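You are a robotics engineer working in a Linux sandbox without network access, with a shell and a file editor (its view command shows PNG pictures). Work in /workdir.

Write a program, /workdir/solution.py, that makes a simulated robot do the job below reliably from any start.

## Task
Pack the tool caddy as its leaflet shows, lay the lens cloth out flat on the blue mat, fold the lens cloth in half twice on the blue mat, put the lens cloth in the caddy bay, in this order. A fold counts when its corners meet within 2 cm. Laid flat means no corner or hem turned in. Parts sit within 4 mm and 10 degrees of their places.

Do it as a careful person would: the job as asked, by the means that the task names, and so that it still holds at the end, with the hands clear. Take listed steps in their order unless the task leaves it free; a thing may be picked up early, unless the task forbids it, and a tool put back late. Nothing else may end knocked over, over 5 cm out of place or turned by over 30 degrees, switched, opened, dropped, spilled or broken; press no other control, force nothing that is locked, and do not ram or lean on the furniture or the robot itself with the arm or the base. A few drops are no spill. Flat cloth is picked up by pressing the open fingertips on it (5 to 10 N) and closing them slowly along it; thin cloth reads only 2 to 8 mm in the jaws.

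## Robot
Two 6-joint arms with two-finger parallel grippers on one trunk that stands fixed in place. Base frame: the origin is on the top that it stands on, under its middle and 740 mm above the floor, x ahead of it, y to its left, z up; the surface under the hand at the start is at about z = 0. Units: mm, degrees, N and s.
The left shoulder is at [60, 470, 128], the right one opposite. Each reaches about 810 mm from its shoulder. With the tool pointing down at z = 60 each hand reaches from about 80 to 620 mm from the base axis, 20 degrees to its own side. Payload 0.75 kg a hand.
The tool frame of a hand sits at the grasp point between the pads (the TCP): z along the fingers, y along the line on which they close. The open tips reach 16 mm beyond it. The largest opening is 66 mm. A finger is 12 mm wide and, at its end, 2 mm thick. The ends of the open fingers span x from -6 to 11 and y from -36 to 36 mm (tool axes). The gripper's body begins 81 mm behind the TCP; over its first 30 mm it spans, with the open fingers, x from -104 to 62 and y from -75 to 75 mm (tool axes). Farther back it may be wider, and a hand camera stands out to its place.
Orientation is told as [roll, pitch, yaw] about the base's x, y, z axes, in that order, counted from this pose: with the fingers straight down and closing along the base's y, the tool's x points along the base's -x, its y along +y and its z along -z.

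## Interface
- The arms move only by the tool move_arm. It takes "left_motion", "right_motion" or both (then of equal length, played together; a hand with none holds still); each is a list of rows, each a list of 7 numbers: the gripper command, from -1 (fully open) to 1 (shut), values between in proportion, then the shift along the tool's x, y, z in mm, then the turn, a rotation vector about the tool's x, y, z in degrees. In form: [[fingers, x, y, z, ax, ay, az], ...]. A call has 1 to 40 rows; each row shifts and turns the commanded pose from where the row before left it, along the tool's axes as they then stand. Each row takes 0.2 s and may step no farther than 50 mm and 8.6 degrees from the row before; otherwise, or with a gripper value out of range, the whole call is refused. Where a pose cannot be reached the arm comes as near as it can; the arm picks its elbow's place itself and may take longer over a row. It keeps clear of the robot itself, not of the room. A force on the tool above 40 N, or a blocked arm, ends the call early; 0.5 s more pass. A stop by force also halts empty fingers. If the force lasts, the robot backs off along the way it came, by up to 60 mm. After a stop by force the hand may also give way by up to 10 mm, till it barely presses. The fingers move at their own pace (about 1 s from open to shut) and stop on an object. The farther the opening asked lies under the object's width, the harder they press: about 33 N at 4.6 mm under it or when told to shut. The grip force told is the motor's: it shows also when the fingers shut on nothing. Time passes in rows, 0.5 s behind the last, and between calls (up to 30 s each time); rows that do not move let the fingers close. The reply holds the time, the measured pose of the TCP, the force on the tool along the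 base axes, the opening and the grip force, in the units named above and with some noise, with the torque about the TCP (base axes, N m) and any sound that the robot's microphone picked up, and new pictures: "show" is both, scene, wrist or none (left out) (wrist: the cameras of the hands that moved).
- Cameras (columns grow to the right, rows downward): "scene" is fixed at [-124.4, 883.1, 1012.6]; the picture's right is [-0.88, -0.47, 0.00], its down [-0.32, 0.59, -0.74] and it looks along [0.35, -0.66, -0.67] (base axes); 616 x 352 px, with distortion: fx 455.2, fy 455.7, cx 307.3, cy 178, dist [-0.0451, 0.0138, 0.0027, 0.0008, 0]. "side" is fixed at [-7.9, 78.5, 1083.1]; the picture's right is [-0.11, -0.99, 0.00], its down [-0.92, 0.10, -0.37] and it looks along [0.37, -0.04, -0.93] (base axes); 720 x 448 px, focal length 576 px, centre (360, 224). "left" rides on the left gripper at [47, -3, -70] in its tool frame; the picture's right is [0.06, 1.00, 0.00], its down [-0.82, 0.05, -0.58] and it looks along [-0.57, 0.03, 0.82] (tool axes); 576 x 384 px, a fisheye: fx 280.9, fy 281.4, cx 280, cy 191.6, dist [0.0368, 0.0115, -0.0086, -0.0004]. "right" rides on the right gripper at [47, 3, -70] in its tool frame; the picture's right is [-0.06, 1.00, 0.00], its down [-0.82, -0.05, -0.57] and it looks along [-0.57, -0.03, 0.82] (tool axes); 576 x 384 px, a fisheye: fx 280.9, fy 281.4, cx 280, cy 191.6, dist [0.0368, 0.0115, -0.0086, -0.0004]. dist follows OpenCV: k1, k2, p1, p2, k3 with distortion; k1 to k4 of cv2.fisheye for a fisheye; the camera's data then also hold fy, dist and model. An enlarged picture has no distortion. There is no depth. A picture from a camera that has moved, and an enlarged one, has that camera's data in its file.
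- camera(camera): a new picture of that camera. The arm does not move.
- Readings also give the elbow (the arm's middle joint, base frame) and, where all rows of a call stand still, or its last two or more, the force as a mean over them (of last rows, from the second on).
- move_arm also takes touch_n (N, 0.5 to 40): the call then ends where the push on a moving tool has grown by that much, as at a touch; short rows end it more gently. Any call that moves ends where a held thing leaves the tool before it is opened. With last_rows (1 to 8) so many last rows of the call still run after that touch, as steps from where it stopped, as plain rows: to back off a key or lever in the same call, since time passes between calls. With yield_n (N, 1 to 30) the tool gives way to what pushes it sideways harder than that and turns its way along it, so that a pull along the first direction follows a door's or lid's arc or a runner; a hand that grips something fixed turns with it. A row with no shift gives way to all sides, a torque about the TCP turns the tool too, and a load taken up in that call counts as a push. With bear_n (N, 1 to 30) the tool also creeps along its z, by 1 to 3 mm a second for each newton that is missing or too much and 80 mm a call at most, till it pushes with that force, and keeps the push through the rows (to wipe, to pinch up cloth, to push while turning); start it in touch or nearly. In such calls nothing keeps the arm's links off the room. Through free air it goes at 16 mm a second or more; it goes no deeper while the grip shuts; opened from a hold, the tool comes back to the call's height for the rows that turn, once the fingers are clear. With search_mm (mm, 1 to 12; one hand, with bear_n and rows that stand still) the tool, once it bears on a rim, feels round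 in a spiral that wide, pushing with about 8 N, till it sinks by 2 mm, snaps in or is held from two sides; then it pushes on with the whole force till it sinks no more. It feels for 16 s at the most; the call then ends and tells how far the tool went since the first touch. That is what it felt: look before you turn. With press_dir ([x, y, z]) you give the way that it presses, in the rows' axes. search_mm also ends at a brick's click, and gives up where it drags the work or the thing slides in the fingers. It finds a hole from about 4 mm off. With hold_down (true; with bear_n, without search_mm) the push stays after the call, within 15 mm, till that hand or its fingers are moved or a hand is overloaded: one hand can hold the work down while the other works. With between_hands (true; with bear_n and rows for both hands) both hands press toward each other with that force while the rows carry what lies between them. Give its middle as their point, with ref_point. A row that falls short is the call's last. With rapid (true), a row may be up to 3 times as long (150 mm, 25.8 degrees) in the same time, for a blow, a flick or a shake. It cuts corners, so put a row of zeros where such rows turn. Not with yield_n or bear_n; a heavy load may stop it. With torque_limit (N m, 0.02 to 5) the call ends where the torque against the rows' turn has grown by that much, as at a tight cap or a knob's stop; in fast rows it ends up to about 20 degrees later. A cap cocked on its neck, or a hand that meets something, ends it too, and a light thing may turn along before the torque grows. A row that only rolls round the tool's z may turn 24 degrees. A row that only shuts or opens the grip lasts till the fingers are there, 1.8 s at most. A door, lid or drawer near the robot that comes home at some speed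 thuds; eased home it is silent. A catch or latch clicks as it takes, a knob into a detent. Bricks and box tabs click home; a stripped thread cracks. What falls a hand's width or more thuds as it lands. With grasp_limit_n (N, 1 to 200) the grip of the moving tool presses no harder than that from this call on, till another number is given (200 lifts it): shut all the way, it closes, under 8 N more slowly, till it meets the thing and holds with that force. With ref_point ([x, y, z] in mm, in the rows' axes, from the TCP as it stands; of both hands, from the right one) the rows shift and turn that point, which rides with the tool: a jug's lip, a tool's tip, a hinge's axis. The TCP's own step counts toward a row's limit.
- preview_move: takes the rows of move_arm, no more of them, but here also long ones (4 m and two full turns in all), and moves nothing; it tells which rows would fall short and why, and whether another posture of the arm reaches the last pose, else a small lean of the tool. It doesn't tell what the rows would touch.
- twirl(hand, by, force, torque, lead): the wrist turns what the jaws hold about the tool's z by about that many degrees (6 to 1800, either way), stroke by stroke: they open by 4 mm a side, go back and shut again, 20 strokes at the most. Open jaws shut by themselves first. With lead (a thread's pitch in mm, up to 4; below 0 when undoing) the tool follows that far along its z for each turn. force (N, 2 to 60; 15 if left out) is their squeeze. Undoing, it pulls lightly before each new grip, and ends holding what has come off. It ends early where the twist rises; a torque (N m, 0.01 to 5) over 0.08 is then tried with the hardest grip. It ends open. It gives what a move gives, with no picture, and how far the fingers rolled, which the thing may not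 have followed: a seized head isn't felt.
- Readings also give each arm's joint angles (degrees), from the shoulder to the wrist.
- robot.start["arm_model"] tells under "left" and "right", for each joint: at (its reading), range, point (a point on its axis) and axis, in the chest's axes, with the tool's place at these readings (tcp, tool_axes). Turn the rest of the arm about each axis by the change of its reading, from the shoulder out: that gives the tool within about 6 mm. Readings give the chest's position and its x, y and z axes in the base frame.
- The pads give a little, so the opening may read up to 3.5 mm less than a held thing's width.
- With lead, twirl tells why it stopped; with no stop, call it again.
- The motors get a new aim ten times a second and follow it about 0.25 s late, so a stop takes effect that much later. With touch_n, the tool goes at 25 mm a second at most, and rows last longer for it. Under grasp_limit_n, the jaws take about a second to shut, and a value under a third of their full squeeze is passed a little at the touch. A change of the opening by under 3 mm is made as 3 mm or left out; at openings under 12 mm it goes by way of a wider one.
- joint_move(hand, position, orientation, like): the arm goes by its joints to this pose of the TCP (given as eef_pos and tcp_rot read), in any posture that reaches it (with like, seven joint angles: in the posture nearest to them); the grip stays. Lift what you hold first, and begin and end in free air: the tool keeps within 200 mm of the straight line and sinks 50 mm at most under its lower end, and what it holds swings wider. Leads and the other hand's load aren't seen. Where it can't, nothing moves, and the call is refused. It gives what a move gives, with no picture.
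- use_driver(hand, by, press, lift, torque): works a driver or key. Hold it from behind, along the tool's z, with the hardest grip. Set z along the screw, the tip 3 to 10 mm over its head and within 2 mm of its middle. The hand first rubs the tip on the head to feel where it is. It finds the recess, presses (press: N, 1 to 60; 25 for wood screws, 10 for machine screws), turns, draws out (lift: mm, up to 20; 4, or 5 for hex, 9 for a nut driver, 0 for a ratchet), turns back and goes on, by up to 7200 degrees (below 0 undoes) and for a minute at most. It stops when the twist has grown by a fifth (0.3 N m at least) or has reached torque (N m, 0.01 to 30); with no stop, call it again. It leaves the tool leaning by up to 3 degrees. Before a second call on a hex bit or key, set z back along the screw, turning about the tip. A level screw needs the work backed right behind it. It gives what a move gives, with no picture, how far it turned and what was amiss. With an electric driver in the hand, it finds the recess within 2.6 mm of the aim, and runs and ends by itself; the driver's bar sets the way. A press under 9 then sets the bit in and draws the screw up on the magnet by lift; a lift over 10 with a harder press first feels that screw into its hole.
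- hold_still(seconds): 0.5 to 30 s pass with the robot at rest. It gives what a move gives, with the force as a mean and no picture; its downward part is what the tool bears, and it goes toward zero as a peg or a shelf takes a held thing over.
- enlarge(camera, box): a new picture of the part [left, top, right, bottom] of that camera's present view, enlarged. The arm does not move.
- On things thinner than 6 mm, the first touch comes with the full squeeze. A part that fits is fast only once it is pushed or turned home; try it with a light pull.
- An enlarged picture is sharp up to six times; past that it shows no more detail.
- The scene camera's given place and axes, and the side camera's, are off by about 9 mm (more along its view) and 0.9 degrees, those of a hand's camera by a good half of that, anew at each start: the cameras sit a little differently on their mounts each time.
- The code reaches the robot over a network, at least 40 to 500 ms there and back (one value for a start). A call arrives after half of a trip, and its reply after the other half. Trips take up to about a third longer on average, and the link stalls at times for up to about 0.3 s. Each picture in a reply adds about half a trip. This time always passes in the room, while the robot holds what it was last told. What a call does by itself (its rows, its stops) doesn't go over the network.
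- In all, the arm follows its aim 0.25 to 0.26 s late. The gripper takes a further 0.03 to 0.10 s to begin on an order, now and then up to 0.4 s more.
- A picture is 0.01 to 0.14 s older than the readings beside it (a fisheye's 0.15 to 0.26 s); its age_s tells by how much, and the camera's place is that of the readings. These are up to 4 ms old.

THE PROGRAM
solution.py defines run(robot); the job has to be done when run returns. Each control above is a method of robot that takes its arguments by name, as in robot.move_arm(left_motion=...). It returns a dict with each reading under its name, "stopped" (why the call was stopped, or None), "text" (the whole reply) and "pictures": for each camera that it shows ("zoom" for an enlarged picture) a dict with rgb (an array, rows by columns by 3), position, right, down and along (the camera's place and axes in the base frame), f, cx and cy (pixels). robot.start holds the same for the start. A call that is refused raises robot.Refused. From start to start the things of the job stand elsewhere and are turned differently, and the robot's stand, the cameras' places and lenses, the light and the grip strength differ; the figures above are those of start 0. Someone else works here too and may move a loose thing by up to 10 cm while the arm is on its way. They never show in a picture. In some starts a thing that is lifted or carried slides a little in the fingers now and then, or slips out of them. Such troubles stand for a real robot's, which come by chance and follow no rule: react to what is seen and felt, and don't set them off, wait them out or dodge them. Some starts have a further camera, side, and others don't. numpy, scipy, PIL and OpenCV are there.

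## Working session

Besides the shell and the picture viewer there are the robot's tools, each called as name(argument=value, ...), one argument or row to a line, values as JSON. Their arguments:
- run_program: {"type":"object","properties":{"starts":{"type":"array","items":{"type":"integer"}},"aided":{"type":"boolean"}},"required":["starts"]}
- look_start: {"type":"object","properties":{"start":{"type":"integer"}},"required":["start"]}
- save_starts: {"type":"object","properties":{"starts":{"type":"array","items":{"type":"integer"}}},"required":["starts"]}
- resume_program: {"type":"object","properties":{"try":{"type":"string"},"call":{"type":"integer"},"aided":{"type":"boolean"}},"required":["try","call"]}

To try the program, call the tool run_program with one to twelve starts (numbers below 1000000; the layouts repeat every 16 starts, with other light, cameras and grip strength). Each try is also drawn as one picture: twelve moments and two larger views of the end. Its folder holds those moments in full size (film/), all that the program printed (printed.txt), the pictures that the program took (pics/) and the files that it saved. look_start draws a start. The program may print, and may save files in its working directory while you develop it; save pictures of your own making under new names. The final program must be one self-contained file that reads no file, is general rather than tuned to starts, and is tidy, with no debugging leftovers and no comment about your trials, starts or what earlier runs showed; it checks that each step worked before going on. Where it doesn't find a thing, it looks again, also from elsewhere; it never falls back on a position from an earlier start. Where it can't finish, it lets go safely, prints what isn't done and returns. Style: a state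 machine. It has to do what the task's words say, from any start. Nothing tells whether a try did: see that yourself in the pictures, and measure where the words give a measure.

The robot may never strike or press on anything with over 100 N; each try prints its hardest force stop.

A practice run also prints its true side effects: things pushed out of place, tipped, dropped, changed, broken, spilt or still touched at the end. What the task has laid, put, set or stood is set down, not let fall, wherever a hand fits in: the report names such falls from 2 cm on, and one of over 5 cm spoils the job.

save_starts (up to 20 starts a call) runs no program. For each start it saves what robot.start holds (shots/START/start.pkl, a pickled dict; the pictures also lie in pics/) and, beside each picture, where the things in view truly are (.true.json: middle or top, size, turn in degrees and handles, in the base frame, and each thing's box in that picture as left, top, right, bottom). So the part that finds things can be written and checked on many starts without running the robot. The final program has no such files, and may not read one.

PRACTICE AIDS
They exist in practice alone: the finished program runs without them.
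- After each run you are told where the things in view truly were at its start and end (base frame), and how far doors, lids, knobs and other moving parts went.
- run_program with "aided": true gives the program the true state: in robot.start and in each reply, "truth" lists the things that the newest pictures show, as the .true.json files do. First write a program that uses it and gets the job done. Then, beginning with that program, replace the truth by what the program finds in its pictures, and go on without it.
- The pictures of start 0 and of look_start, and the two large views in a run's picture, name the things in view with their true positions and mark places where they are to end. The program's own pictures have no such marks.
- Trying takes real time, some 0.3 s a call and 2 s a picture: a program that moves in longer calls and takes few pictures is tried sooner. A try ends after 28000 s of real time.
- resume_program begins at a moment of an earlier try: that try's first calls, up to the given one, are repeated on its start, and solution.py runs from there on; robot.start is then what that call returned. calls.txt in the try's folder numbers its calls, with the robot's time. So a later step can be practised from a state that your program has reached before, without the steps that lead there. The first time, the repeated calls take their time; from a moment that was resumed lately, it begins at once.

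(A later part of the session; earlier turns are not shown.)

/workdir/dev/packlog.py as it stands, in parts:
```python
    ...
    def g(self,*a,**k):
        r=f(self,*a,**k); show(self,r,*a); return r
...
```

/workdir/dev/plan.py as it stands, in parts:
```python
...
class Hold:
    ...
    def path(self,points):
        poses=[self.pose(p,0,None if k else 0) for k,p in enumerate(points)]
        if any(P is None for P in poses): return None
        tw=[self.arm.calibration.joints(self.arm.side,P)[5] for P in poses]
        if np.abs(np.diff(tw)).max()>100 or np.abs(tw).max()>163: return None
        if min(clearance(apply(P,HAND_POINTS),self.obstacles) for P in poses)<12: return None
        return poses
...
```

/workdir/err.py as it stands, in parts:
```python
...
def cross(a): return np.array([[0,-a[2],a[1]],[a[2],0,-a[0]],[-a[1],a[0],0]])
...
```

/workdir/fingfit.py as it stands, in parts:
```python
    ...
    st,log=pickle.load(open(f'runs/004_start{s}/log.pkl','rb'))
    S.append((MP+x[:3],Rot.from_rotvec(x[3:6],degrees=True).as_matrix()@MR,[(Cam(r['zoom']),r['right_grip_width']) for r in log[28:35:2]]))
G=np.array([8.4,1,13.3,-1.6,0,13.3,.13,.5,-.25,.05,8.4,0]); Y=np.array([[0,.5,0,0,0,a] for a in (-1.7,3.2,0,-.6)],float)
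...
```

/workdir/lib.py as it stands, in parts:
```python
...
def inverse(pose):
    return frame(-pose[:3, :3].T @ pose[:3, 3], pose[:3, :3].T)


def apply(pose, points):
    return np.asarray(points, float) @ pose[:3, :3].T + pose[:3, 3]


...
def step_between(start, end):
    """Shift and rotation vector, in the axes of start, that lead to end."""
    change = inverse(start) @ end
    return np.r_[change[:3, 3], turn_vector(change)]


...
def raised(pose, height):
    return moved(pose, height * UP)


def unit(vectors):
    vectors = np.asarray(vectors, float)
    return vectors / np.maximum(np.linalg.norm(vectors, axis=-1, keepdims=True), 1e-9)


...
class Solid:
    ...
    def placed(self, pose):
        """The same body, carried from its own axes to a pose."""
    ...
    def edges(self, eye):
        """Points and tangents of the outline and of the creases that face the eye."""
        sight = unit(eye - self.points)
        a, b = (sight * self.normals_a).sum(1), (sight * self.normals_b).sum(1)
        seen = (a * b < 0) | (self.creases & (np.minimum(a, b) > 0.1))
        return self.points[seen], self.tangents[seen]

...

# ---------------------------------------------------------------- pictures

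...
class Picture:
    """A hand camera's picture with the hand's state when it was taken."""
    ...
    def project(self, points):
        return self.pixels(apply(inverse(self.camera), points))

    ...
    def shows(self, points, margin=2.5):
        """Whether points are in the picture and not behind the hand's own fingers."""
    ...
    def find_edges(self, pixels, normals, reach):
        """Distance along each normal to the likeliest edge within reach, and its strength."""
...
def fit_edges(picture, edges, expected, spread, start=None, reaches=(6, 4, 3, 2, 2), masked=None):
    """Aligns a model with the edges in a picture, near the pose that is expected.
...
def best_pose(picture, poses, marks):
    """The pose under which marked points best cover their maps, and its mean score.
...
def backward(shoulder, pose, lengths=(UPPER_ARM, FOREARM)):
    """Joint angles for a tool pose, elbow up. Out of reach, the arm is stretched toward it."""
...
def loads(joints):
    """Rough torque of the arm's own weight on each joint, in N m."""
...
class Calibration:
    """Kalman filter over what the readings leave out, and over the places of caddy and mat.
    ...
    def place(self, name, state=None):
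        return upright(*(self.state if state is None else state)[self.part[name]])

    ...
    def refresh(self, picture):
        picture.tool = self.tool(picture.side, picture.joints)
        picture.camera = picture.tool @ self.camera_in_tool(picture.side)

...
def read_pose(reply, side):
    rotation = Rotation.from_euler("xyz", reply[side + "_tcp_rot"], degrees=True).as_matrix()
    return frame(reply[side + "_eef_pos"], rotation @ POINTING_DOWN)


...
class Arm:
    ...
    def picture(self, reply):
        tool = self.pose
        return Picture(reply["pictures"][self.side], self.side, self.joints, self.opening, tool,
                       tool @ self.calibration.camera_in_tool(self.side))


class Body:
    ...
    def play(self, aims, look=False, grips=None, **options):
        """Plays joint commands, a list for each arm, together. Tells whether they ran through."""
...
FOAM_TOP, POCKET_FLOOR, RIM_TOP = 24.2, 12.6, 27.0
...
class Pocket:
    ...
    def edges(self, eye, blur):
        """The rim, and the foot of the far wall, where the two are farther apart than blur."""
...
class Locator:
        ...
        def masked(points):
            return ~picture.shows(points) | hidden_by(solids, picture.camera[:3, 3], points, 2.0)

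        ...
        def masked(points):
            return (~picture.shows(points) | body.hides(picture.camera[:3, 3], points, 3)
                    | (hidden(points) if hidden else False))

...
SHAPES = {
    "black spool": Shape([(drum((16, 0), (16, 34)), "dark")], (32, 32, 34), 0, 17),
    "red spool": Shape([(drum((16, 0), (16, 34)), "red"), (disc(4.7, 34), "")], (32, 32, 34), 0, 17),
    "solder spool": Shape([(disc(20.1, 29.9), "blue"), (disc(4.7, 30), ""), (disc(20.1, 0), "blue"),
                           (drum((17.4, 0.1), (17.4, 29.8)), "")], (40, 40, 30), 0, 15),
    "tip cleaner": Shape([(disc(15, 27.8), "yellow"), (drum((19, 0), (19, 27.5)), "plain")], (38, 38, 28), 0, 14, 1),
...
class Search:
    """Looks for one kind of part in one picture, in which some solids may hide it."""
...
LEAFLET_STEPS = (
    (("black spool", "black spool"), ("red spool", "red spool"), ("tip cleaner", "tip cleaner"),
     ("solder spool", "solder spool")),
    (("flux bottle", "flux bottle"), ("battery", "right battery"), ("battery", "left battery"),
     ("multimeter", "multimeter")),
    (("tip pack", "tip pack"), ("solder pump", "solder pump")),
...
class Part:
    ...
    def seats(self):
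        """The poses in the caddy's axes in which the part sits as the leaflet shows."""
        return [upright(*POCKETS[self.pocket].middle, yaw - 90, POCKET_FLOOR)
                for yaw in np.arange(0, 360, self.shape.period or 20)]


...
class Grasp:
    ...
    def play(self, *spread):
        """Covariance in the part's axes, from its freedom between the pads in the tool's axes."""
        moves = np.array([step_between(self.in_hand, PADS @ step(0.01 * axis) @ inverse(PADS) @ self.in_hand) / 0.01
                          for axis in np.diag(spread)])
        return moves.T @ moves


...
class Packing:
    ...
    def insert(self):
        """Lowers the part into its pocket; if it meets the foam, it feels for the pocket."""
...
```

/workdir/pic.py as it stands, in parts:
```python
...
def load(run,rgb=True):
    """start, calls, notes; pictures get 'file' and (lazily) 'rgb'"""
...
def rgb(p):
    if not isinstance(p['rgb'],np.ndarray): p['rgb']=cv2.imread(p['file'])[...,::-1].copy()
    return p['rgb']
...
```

View /workdir/tmp/a.png

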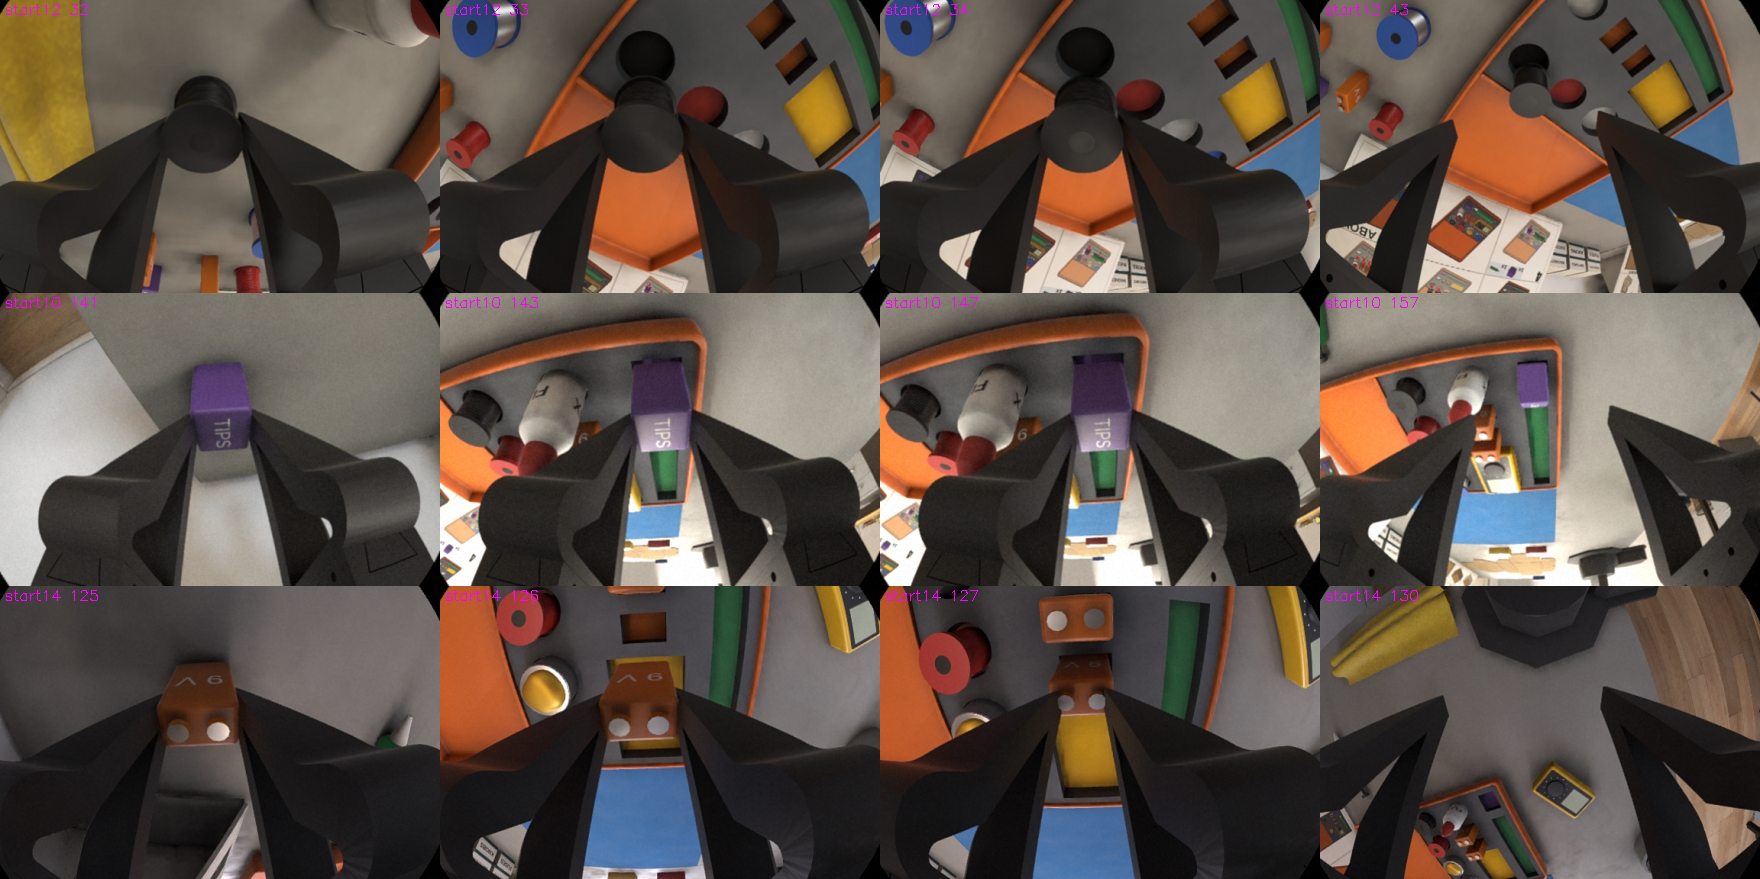

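```bash
cd /workdir; cat > tmp/held.py <<'E'
import sys; sys.path.insert(0,'.')
import pic,glob,pickle
from lib import *
np.set_printoptions(suppress=True,precision=2,linewidth=200)
KIND={p:k for s in LEAFLET_STEPS for k,p in s}
def same(a,b,shape,in_hand):
    pose=a.tool@in_hand; eye=apply(inverse(pose),a.camera[:3,3])
    mask=np.zeros(a.value.shape,np.uint8)
    for solid,_ in shape.pieces:
        cv2.fillConvexPoly(mask,cv2.convexHull(a.project(apply(pose,solid.corners)).astype(np.int32)),1)
    return mask
out=[]
for d in sorted(glob.glob('runs/018_*')):
    st,calls,notes=pic.load(d); ref={}
    for n in notes:
        if n[1]!='held': continue
        k,_,pocket,tool,cam,ih=n; r=calls[k-1][2]
        if 'right' not in r['pictures']: continue
        data=r['pictures']['right']; pic.rgb(data)
        P=Picture(data,'right',None,r['right_grip_width'],tool,cam); shape=SHAPES[KIND[pocket]]
        if pocket not in ref: ref[pocket]=(P,ih); continue
        A,ih0=ref[pocket]; g=Grasp(ih0,0); S=Search(P,shape)
        fit=fit_edges(P,shape.edges,tool@ih0,g.play(1.5,.8,1,.6,1,1.2)+1e-9*np.eye(6),None,(12,8,6,4,3,3),S.masked)
        marks,_=S.marks(fit.pose); own=best_pose(P,[fit.pose],marks[:1])[1]
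        # reference edges
        pts,tan=shape.edges(apply(inverse(A.tool@ih0),A.camera[:3,3])); W=apply(A.tool@ih0,pts); ok=A.shows(W)
        px=A.project(W[ok]); nr=unit((A.project(apply(A.tool@ih0,(pts+.2*tan)[ok]))-px)[:,::-1]*(-1,1))
        o,s=A.find_edges(px,nr,5); good=s>8; px=(px+o[:,None]*nr)[good]; nr=nr[good]
        o2,s2=P.find_edges(px,nr,5)
        stay=((np.abs(o2)<2)&(s2>3)).mean()
        out.append((pocket,d[9:],k,fit.share,own,stay,good.sum(),np.linalg.norm(fit.change[:3]),np.linalg.norm(ih[:3,3]-ih0[:3,3])))
for p in KIND:
    rows=[o for o in out if o[0]==p]; a=np.array([o[3:] for o in rows])
    print(p,len(rows),'share',np.quantile(a[:,0],[0,.1,.5]),'own',np.quantile(a[:,1],[0,.1,.5]),'stay',np.quantile(a[:,2],[0,.1,.5]),'n',a[:,3].min(),'chg',np.quantile(a[:,4],[.5,.9,1]))
for o in out:
    if o[-1]>2.5 or o[5]<0.5: print(o[:3],np.array(o[3:]))
E
python3 tmp/held.py
```

```text
black spool 22 share [0.71 0.73 0.8 ] own [0.19 0.21 0.27] stay [0.36 0.64 0.93] n 45.0 chg [0.55 2.55 3.87]
red spool 23 share [0.69 0.78 0.83] own [0.78 0.82 0.95] stay [0.86 0.9  0.96] n 70.0 chg [0.51 1.14 1.35]
tip cleaner 23 share [0.75 0.81 0.91] own [0.87 0.89 0.96] stay [0.78 0.85 0.95] n 43.0 chg [0.48 1.19 1.55]
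solder spool 23 share [0.49 0.55 0.61] own [0.87 0.88 0.94] stay [0.3  0.54 0.94] n 115.0 chg [0.77 1.9  2.61]
flux bottle 22 share [0.35 0.53 0.91] own [0.82 0.92 0.98] stay [0.83 0.87 0.97] n 46.0 chg [0.28 0.43 1.69]
right battery 24 share [0.82 0.89 0.95] own [0.95 0.97 0.98] stay [0.9  0.93 0.97] n 78.0 chg [0.53 0.81 0.92]
left battery 22 share [0.38 0.85 0.95] own [0.64 0.98 0.99] stay [0.6  0.84 0.98] n 56.0 chg [0.56 0.82 2.5 ]
multimeter 22 share [0.88 0.88 0.91] own [0.81 0.88 0.92] stay [0.4  0.89 0.94] n 257.0 chg [0.14 0.25 4.21]
tip pack 23 share [0.81 0.92 0.96] own [0.65 0.71 0.89] stay [0.8  0.87 0.98] n 46.0 chg [0.58 1.15 1.57]
solder pump 20 share [0.72 0.77 0.84] own [0.89 0.92 0.97] stay [0.62 0.67 0.85] n 74.0 chg [0.93 1.66 2.09]
('tip pack', 'start10', 147) [ 0.98  0.68  0.96 48.    0.57 13.04]
('flux bottle', 'start11', 97) [ 0.62  0.92  0.84 51.    1.69  3.43]
('flux bottle', 'start11', 98) [ 0.53  0.94  0.92 51.    1.19  3.34]
('black spool', 'start12', 33) [ 0.82  0.24  0.98 57.    0.12 27.99]
('black spool', 'start12', 34) [ 0.79  0.3   0.98 57.    0.26 29.59]
('solder spool', 'start12', 76) [  0.49   0.95   0.3  128.     2.02   0.  ]
('solder spool', 'start12', 77) [  0.55   0.87   0.37 128.     2.61   2.61]
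('multimeter', 'start12', 135) [  0.88   0.99   0.43 312.     4.21   4.21]
('multimeter', 'start12', 136) [  0.92   0.99   0.4  312.     4.2    4.28]
('left battery', 'start14', 126) [ 1.    0.98  0.71 85.    2.5   2.5 ]
('left battery', 'start14', 127) [ 0.38  0.64  0.6  85.    0.57 20.33]
('black spool', 'start3', 36) [ 0.8   0.44  0.57 47.    3.87  3.87]
('black spool', 'start3', 37) [ 0.73  0.42  0.36 47.    3.63  3.87]
('flux bottle', 'start4', 88) [ 0.35  0.83  0.87 46.    0.39  5.03]
('flux bottle', 'start4', 89) [ 0.42  0.82  0.83 46.    0.2   6.59]
```

```bash
cd /workdir; cat > tmp/held2.py <<'E'
import sys; sys.path.insert(0,'.')
import pic,glob,pickle
from lib import *
np.set_printoptions(suppress=True,precision=2,linewidth=200)
KIND={p:k for s in LEAFLET_STEPS for k,p in s}
def traced(picture, shape, pose):
    points, tangents = shape.edges(apply(inverse(pose), picture.camera[:3, 3]))
    seen = picture.shows(apply(pose, points)); points, tangents = points[seen], tangents[seen]
    local = inverse(picture.camera) @ pose
    across = unit(np.cross(tangents, points - inverse(local)[:3, 3]))
    pixels = picture.pixels(apply(local, points))
    per_mm = picture.pixels(apply(local, points + across)) - pixels
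    offsets, strength = picture.find_edges(pixels, unit(per_mm), 6)
    points = points + across * (offsets / np.linalg.norm(per_mm, axis=1))[:, None]
    return points[strength > 8], tangents[strength > 8]
out=[]
for d in sorted(glob.glob('runs/018_*')):
    st,calls,notes=pic.load(d); ref={}
    for n in notes:
        if n[1]!='held': continue
        k,_,pocket,tool,cam,ih=n; r=calls[k-1][2]
        if 'right' not in r['pictures']: continue
        data=r['pictures']['right']; pic.rgb(data)
        P=Picture(data,'right',None,r['right_grip_width'],tool,cam); shape=SHAPES[KIND[pocket]]
        if pocket not in ref: ref[pocket]=(traced(P,shape,tool@ih),Grasp(ih,0),ih); continue
        E,g,ih0=ref[pocket]; S=Search(P,shape); ex=tool@g.in_hand
        fit=fit_edges(P,lambda e:E,ex,g.play(1,.2,1,.2,1,.3),None,(6,4,3,3),S.masked); s0=fit.share
        if fit.share<0.85:
            fits=[fit_edges(P,lambda e:E,ex,g.play(3,.2,8,.2,6,.3),raised(ex,-dz),(12,8,6,4,3,3),S.masked) for dz in (0,3,6,10,15,20)]
            b=max(fits,key=lambda f:f.share)
            if b.share>fit.share+0.07: fit=b
        g.in_hand=inverse(tool)@fit.pose
        ch=(g.in_hand-ih0)[:3,3]
        out.append((pocket,d[9:],k,s0,fit.share,np.linalg.norm(ch),*ch,np.linalg.norm(step_between(ih0,g.in_hand)[3:])))
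for p in KIND:
    rows=[o for o in out if o[0]==p]; a=np.array([o[3:] for o in rows])
    print(p,len(rows),'share',np.quantile(a[:,1],[0,.1,.5]),'chg',np.quantile(a[:,2],[.5,.9,1]))
for o in out:
    if o[5]>1.0 or o[4]<0.75: print(o[:3],np.array(o[3:]))
E
python3 tmp/held2.py
```

```text
black spool 22 share [0.81 0.85 0.91] chg [0.4  1.54 4.07]
red spool 23 share [0.8  0.9  0.93] chg [0.42 0.93 1.01]
tip cleaner 23 share [0.78 0.84 0.92] chg [0.22 1.48 4.74]
solder spool 23 share [0.82 0.85 0.91] chg [0.37 2.96 7.18]
flux bottle 22 share [0.76 0.78 0.92] chg [0.19 0.28 0.35]
right battery 24 share [0.84 0.85 0.94] chg [0.4  0.87 1.44]
left battery 22 share [0.77 0.84 0.93] chg [ 0.31  0.62 19.8 ]
multimeter 22 share [0.82 0.86 0.91] chg [0.14 0.22 4.34]
tip pack 23 share [0.78 0.88 0.91] chg [0.54 1.31 1.94]
solder pump 20 share [0.85 0.86 0.91] chg [0.66 2.27 6.  ]
('red spool', 'start1', 53) [ 0.97  0.97  1.01  0.62  0.2  -0.77  0.23]
('right battery', 'start1', 119) [ 0.84  0.84  1.14  0.25  0.07 -1.11  0.81]
('right battery', 'start1', 125) [ 0.86  0.86  1.44  0.56  0.09 -1.32  0.62]
('tip pack', 'start10', 143) [ 0.88  0.88  1.16  0.58  0.18 -0.99  0.94]
('tip pack', 'start10', 147) [ 0.9   0.9   1.18  0.55  0.33 -0.99  1.14]
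('tip pack', 'start11', 150) [ 0.83  0.91  1.94 -0.24  0.15  1.92  1.96]
('solder spool', 'start12', 76) [ 0.5   0.88  6.73 -0.2   0.02  6.73  0.27]
('solder spool', 'start12', 77) [ 0.88  0.88  7.18 -0.94  0.08  7.12  1.21]
('multimeter', 'start12', 135) [ 0.82  0.82  4.11 -0.3  -0.07  4.1   0.61]
('multimeter', 'start12', 136) [ 0.86  0.86  4.34 -0.09 -0.06  4.33  0.22]
('solder pump', 'start12', 163) [ 0.85  0.85  1.85  0.01 -0.24  1.84  0.13]
('solder pump', 'start12', 164) [ 0.89  0.89  1.74  0.03 -0.08  1.74  0.38]
('tip cleaner', 'start14', 65) [ 0.77  0.94  1.48  0.06 -0.01  1.48  0.14]
('tip cleaner', 'start14', 66) [0.92 0.92 1.46 0.09 0.07 1.45 0.24]
('left battery', 'start14', 126) [ 0.55  1.    3.21 -0.51  0.05  3.17  0.82]
('left battery', 'start14', 127) [ 0.49  0.86 19.8  -0.75  0.22 19.78  1.36]
('tip pack', 'start2', 146) [ 0.98  0.98  1.03  0.51  0.28 -0.85  0.39]
('black spool', 'start3', 36) [ 0.38  0.98  4.07  1.26 -0.05  3.87  0.73]
('black spool', 'start3', 37) [ 0.91  0.91  3.88  1.57 -0.05  3.55  0.47]
('solder pump', 'start3', 148) [ 0.92  0.92  1.29 -0.83  0.21  0.97  0.59]
('solder spool', 'start4', 73) [0.94 0.94 2.94 0.02 0.01 2.94 0.09]
('solder spool', 'start4', 74) [0.91 0.91 2.97 0.13 0.03 2.96 0.14]
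('tip pack', 'start5', 148) [ 0.91  0.91  1.36  0.74  0.41 -1.06  0.88]
('tip cleaner', 'start6', 63) [ 0.84  0.93  4.72 -0.86  0.01  4.64  0.59]
('tip cleaner', 'start6', 64) [ 0.91  0.91  4.74 -0.91  0.02  4.66  0.49]
('solder pump', 'start6', 152) [ 0.78  0.93  5.97  4.34  0.47 -4.08  0.94]
('solder pump', 'start6', 153) [ 0.93  0.93  6.    4.4   0.47 -4.05  0.88]
('black spool', 'start9', 37) [ 0.85  0.85  1.61  1.29  0.12 -0.95  1.22]
('tip pack', 'start9', 148) [ 0.96  0.96  1.34  0.56  0.24 -1.2   0.1 ]
```

```bash
cd /workdir; cat > tmp/seat.py <<'E'
import sys; sys.path.insert(0,'.')
import pic,glob,pickle
from lib import *
np.set_printoptions(suppress=True,precision=2,linewidth=220)
KIND={p:k for s in LEAFLET_STEPS for k,p in s}
res={p:[] for p in KIND}; emp={p:[] for p in KIND}
for d in sorted(glob.glob('runs/018_*')):
    st,calls,notes=pic.load(d); snaps={n[0]:n[2] for n in notes if n[1]=='snap'}; packed=[]
    for n in notes:
        if n[1]!='state' or n[2]!='release': continue
        k,pocket=n[0],n[3]; cal=Calibration.__new__(Calibration); cal.__dict__.update(pickle.loads(snaps[k])['cal'])
        r=calls[k-1][2]; data=r['pictures']['right']; pic.rgb(data)
        j=backward(cal.shoulder['right'],read_pose(r,'right')); P=Picture(data,'right',j,r['right_grip_width'],None,None); cal.refresh(P)
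        caddy=cal.place('caddy')
        def test(pocket,solids):
            part=Part(SHAPES[KIND[pocket]],pocket); seat=caddy@part.seats()[0]; S=Search(P,part.shape,solids)
            fit=fit_edges(P,part.shape.edges,seat,np.diag([.7,.7,.3,.3,.3,1 if part.shape.period else .01])**2,None,(5,4,3,3),lambda q:S.masked(q)|(q[:,2]<FOAM_TOP+1))
            marks,iv=S.marks(fit.pose); marks=[(p[apply(fit.pose,p)[:,2]>FOAM_TOP+1],m,w) for p,m,w in marks]
            return fit.share,best_pose(P,[fit.pose],marks[:1])[1],iv,part.shape.hull.placed(seat)
        a=test(pocket,packed); res[pocket].append((d[9:],a[0],a[1],a[2])); packed.append(a[3])
        for q in list(KIND)[list(KIND).index(pocket)+1:]:
            try: b=test(q,packed)
            except Exception: continue
            if b[2]>0.8: emp[q].append(b[:2])
for p in KIND:
    print(p,' '.join('%s:%.2f/%.2f'%o[:3] for o in res[p]),'| empty',np.quantile(emp[p],[.5,.95,1],axis=0).T.round(2).tolist() if emp[p] else '')
E
python3 tmp/seat.py 2>&1 | grep -v Warn
```

```text
black spool start1:0.69/0.29 start10:0.55/0.25 start11:0.51/0.17 start12:0.25/0.80 start14:0.72/0.22 start2:0.60/0.20 start3:0.67/0.29 start4:0.57/0.18 start5:0.51/0.19 start6:0.87/0.30 start9:0.61/0.17 | empty 
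red spool start1:0.93/0.96 start10:0.91/0.99 start11:0.95/0.94 start12:0.92/0.97 start14:0.95/0.95 start2:0.93/0.98 start3:0.96/0.98 start4:0.97/0.96 start5:0.91/0.98 start6:0.93/0.99 start9:0.97/0.97 | empty [[0.27, 0.33, 0.37], [0.48, 0.53, 0.54]]
tip cleaner start1:0.96/0.87 start10:0.98/0.95 start11:1.00/0.96 start12:0.90/0.90 start14:0.94/0.94 start2:0.89/0.92 start3:0.90/0.91 start4:0.88/0.92 start5:1.00/0.97 start6:0.96/0.91 start9:0.98/0.93 | empty [[0.2, 0.29, 0.31], [0.0, 0.0, 0.0]]
solder spool start1:0.70/0.99 start10:0.70/0.98 start11:0.70/1.00 start12:0.69/0.98 start14:0.70/0.99 start2:0.69/0.98 start3:0.70/0.97 start4:0.69/0.98 start5:0.70/0.99 start6:0.68/1.00 start9:0.70/0.99 | empty [[0.25, 0.31, 0.36], [0.44, 0.53, 0.81]]
flux bottle start1:0.92/0.99 start10:0.98/0.95 start11:0.92/0.99 start12:0.99/0.99 start14:0.97/0.98 start2:0.99/0.96 start3:0.98/0.98 start4:0.97/0.99 start5:0.92/0.98 start6:0.83/0.99 start9:0.94/0.98 | empty [[0.26, 0.36, 0.38], [0.0, 0.0, 0.0]]
right battery start1:0.92/0.98 start10:0.92/0.98 start11:0.91/0.98 start12:1.00/0.99 start14:1.00/0.99 start2:0.97/1.00 start3:0.97/0.99 start4:0.98/0.99 start5:0.98/0.99 start6:0.87/0.99 start9:0.97/1.00 | empty [[0.29, 0.44, 0.49], [0.43, 0.57, 0.59]]
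left battery start1:0.96/1.00 start10:0.86/0.98 start11:0.79/0.96 start12:0.88/0.98 start2:0.80/0.98 start3:0.91/0.98 start4:0.92/1.00 start5:0.94/0.99 start6:0.80/0.99 start9:0.99/1.00 | empty [[0.21, 0.41, 0.48], [0.35, 0.59, 0.61]]
multimeter start1:0.98/0.81 start10:0.99/0.83 start11:0.98/0.84 start12:0.99/1.00 start2:0.69/0.61 start3:0.99/0.89 start4:0.99/0.83 start5:0.99/0.87 start6:0.99/0.87 start9:0.99/0.87 | empty [[0.35, 0.45, 0.45], [0.74, 0.83, 0.87]]
tip pack start1:0.90/0.87 start10:0.92/1.00 start11:1.00/0.87 start12:0.91/0.90 start2:0.89/0.87 start3:0.98/0.91 start4:1.00/0.92 start5:1.00/0.89 start6:0.98/0.90 start9:0.98/0.87 | empty [[0.42, 0.72, 0.78], [0.57, 0.68, 0.68]]
solder pump start1:0.62/0.93 start10:0.93/0.94 start11:0.77/0.95 start12:0.86/0.94 start2:0.63/0.91 start3:0.76/0.92 start4:0.57/0.94 start5:0.60/0.99 start6:0.81/0.95 start9:0.54/0.93 | empty [[0.65, 0.76, 0.79], [0.87, 0.97, 0.99]]
```

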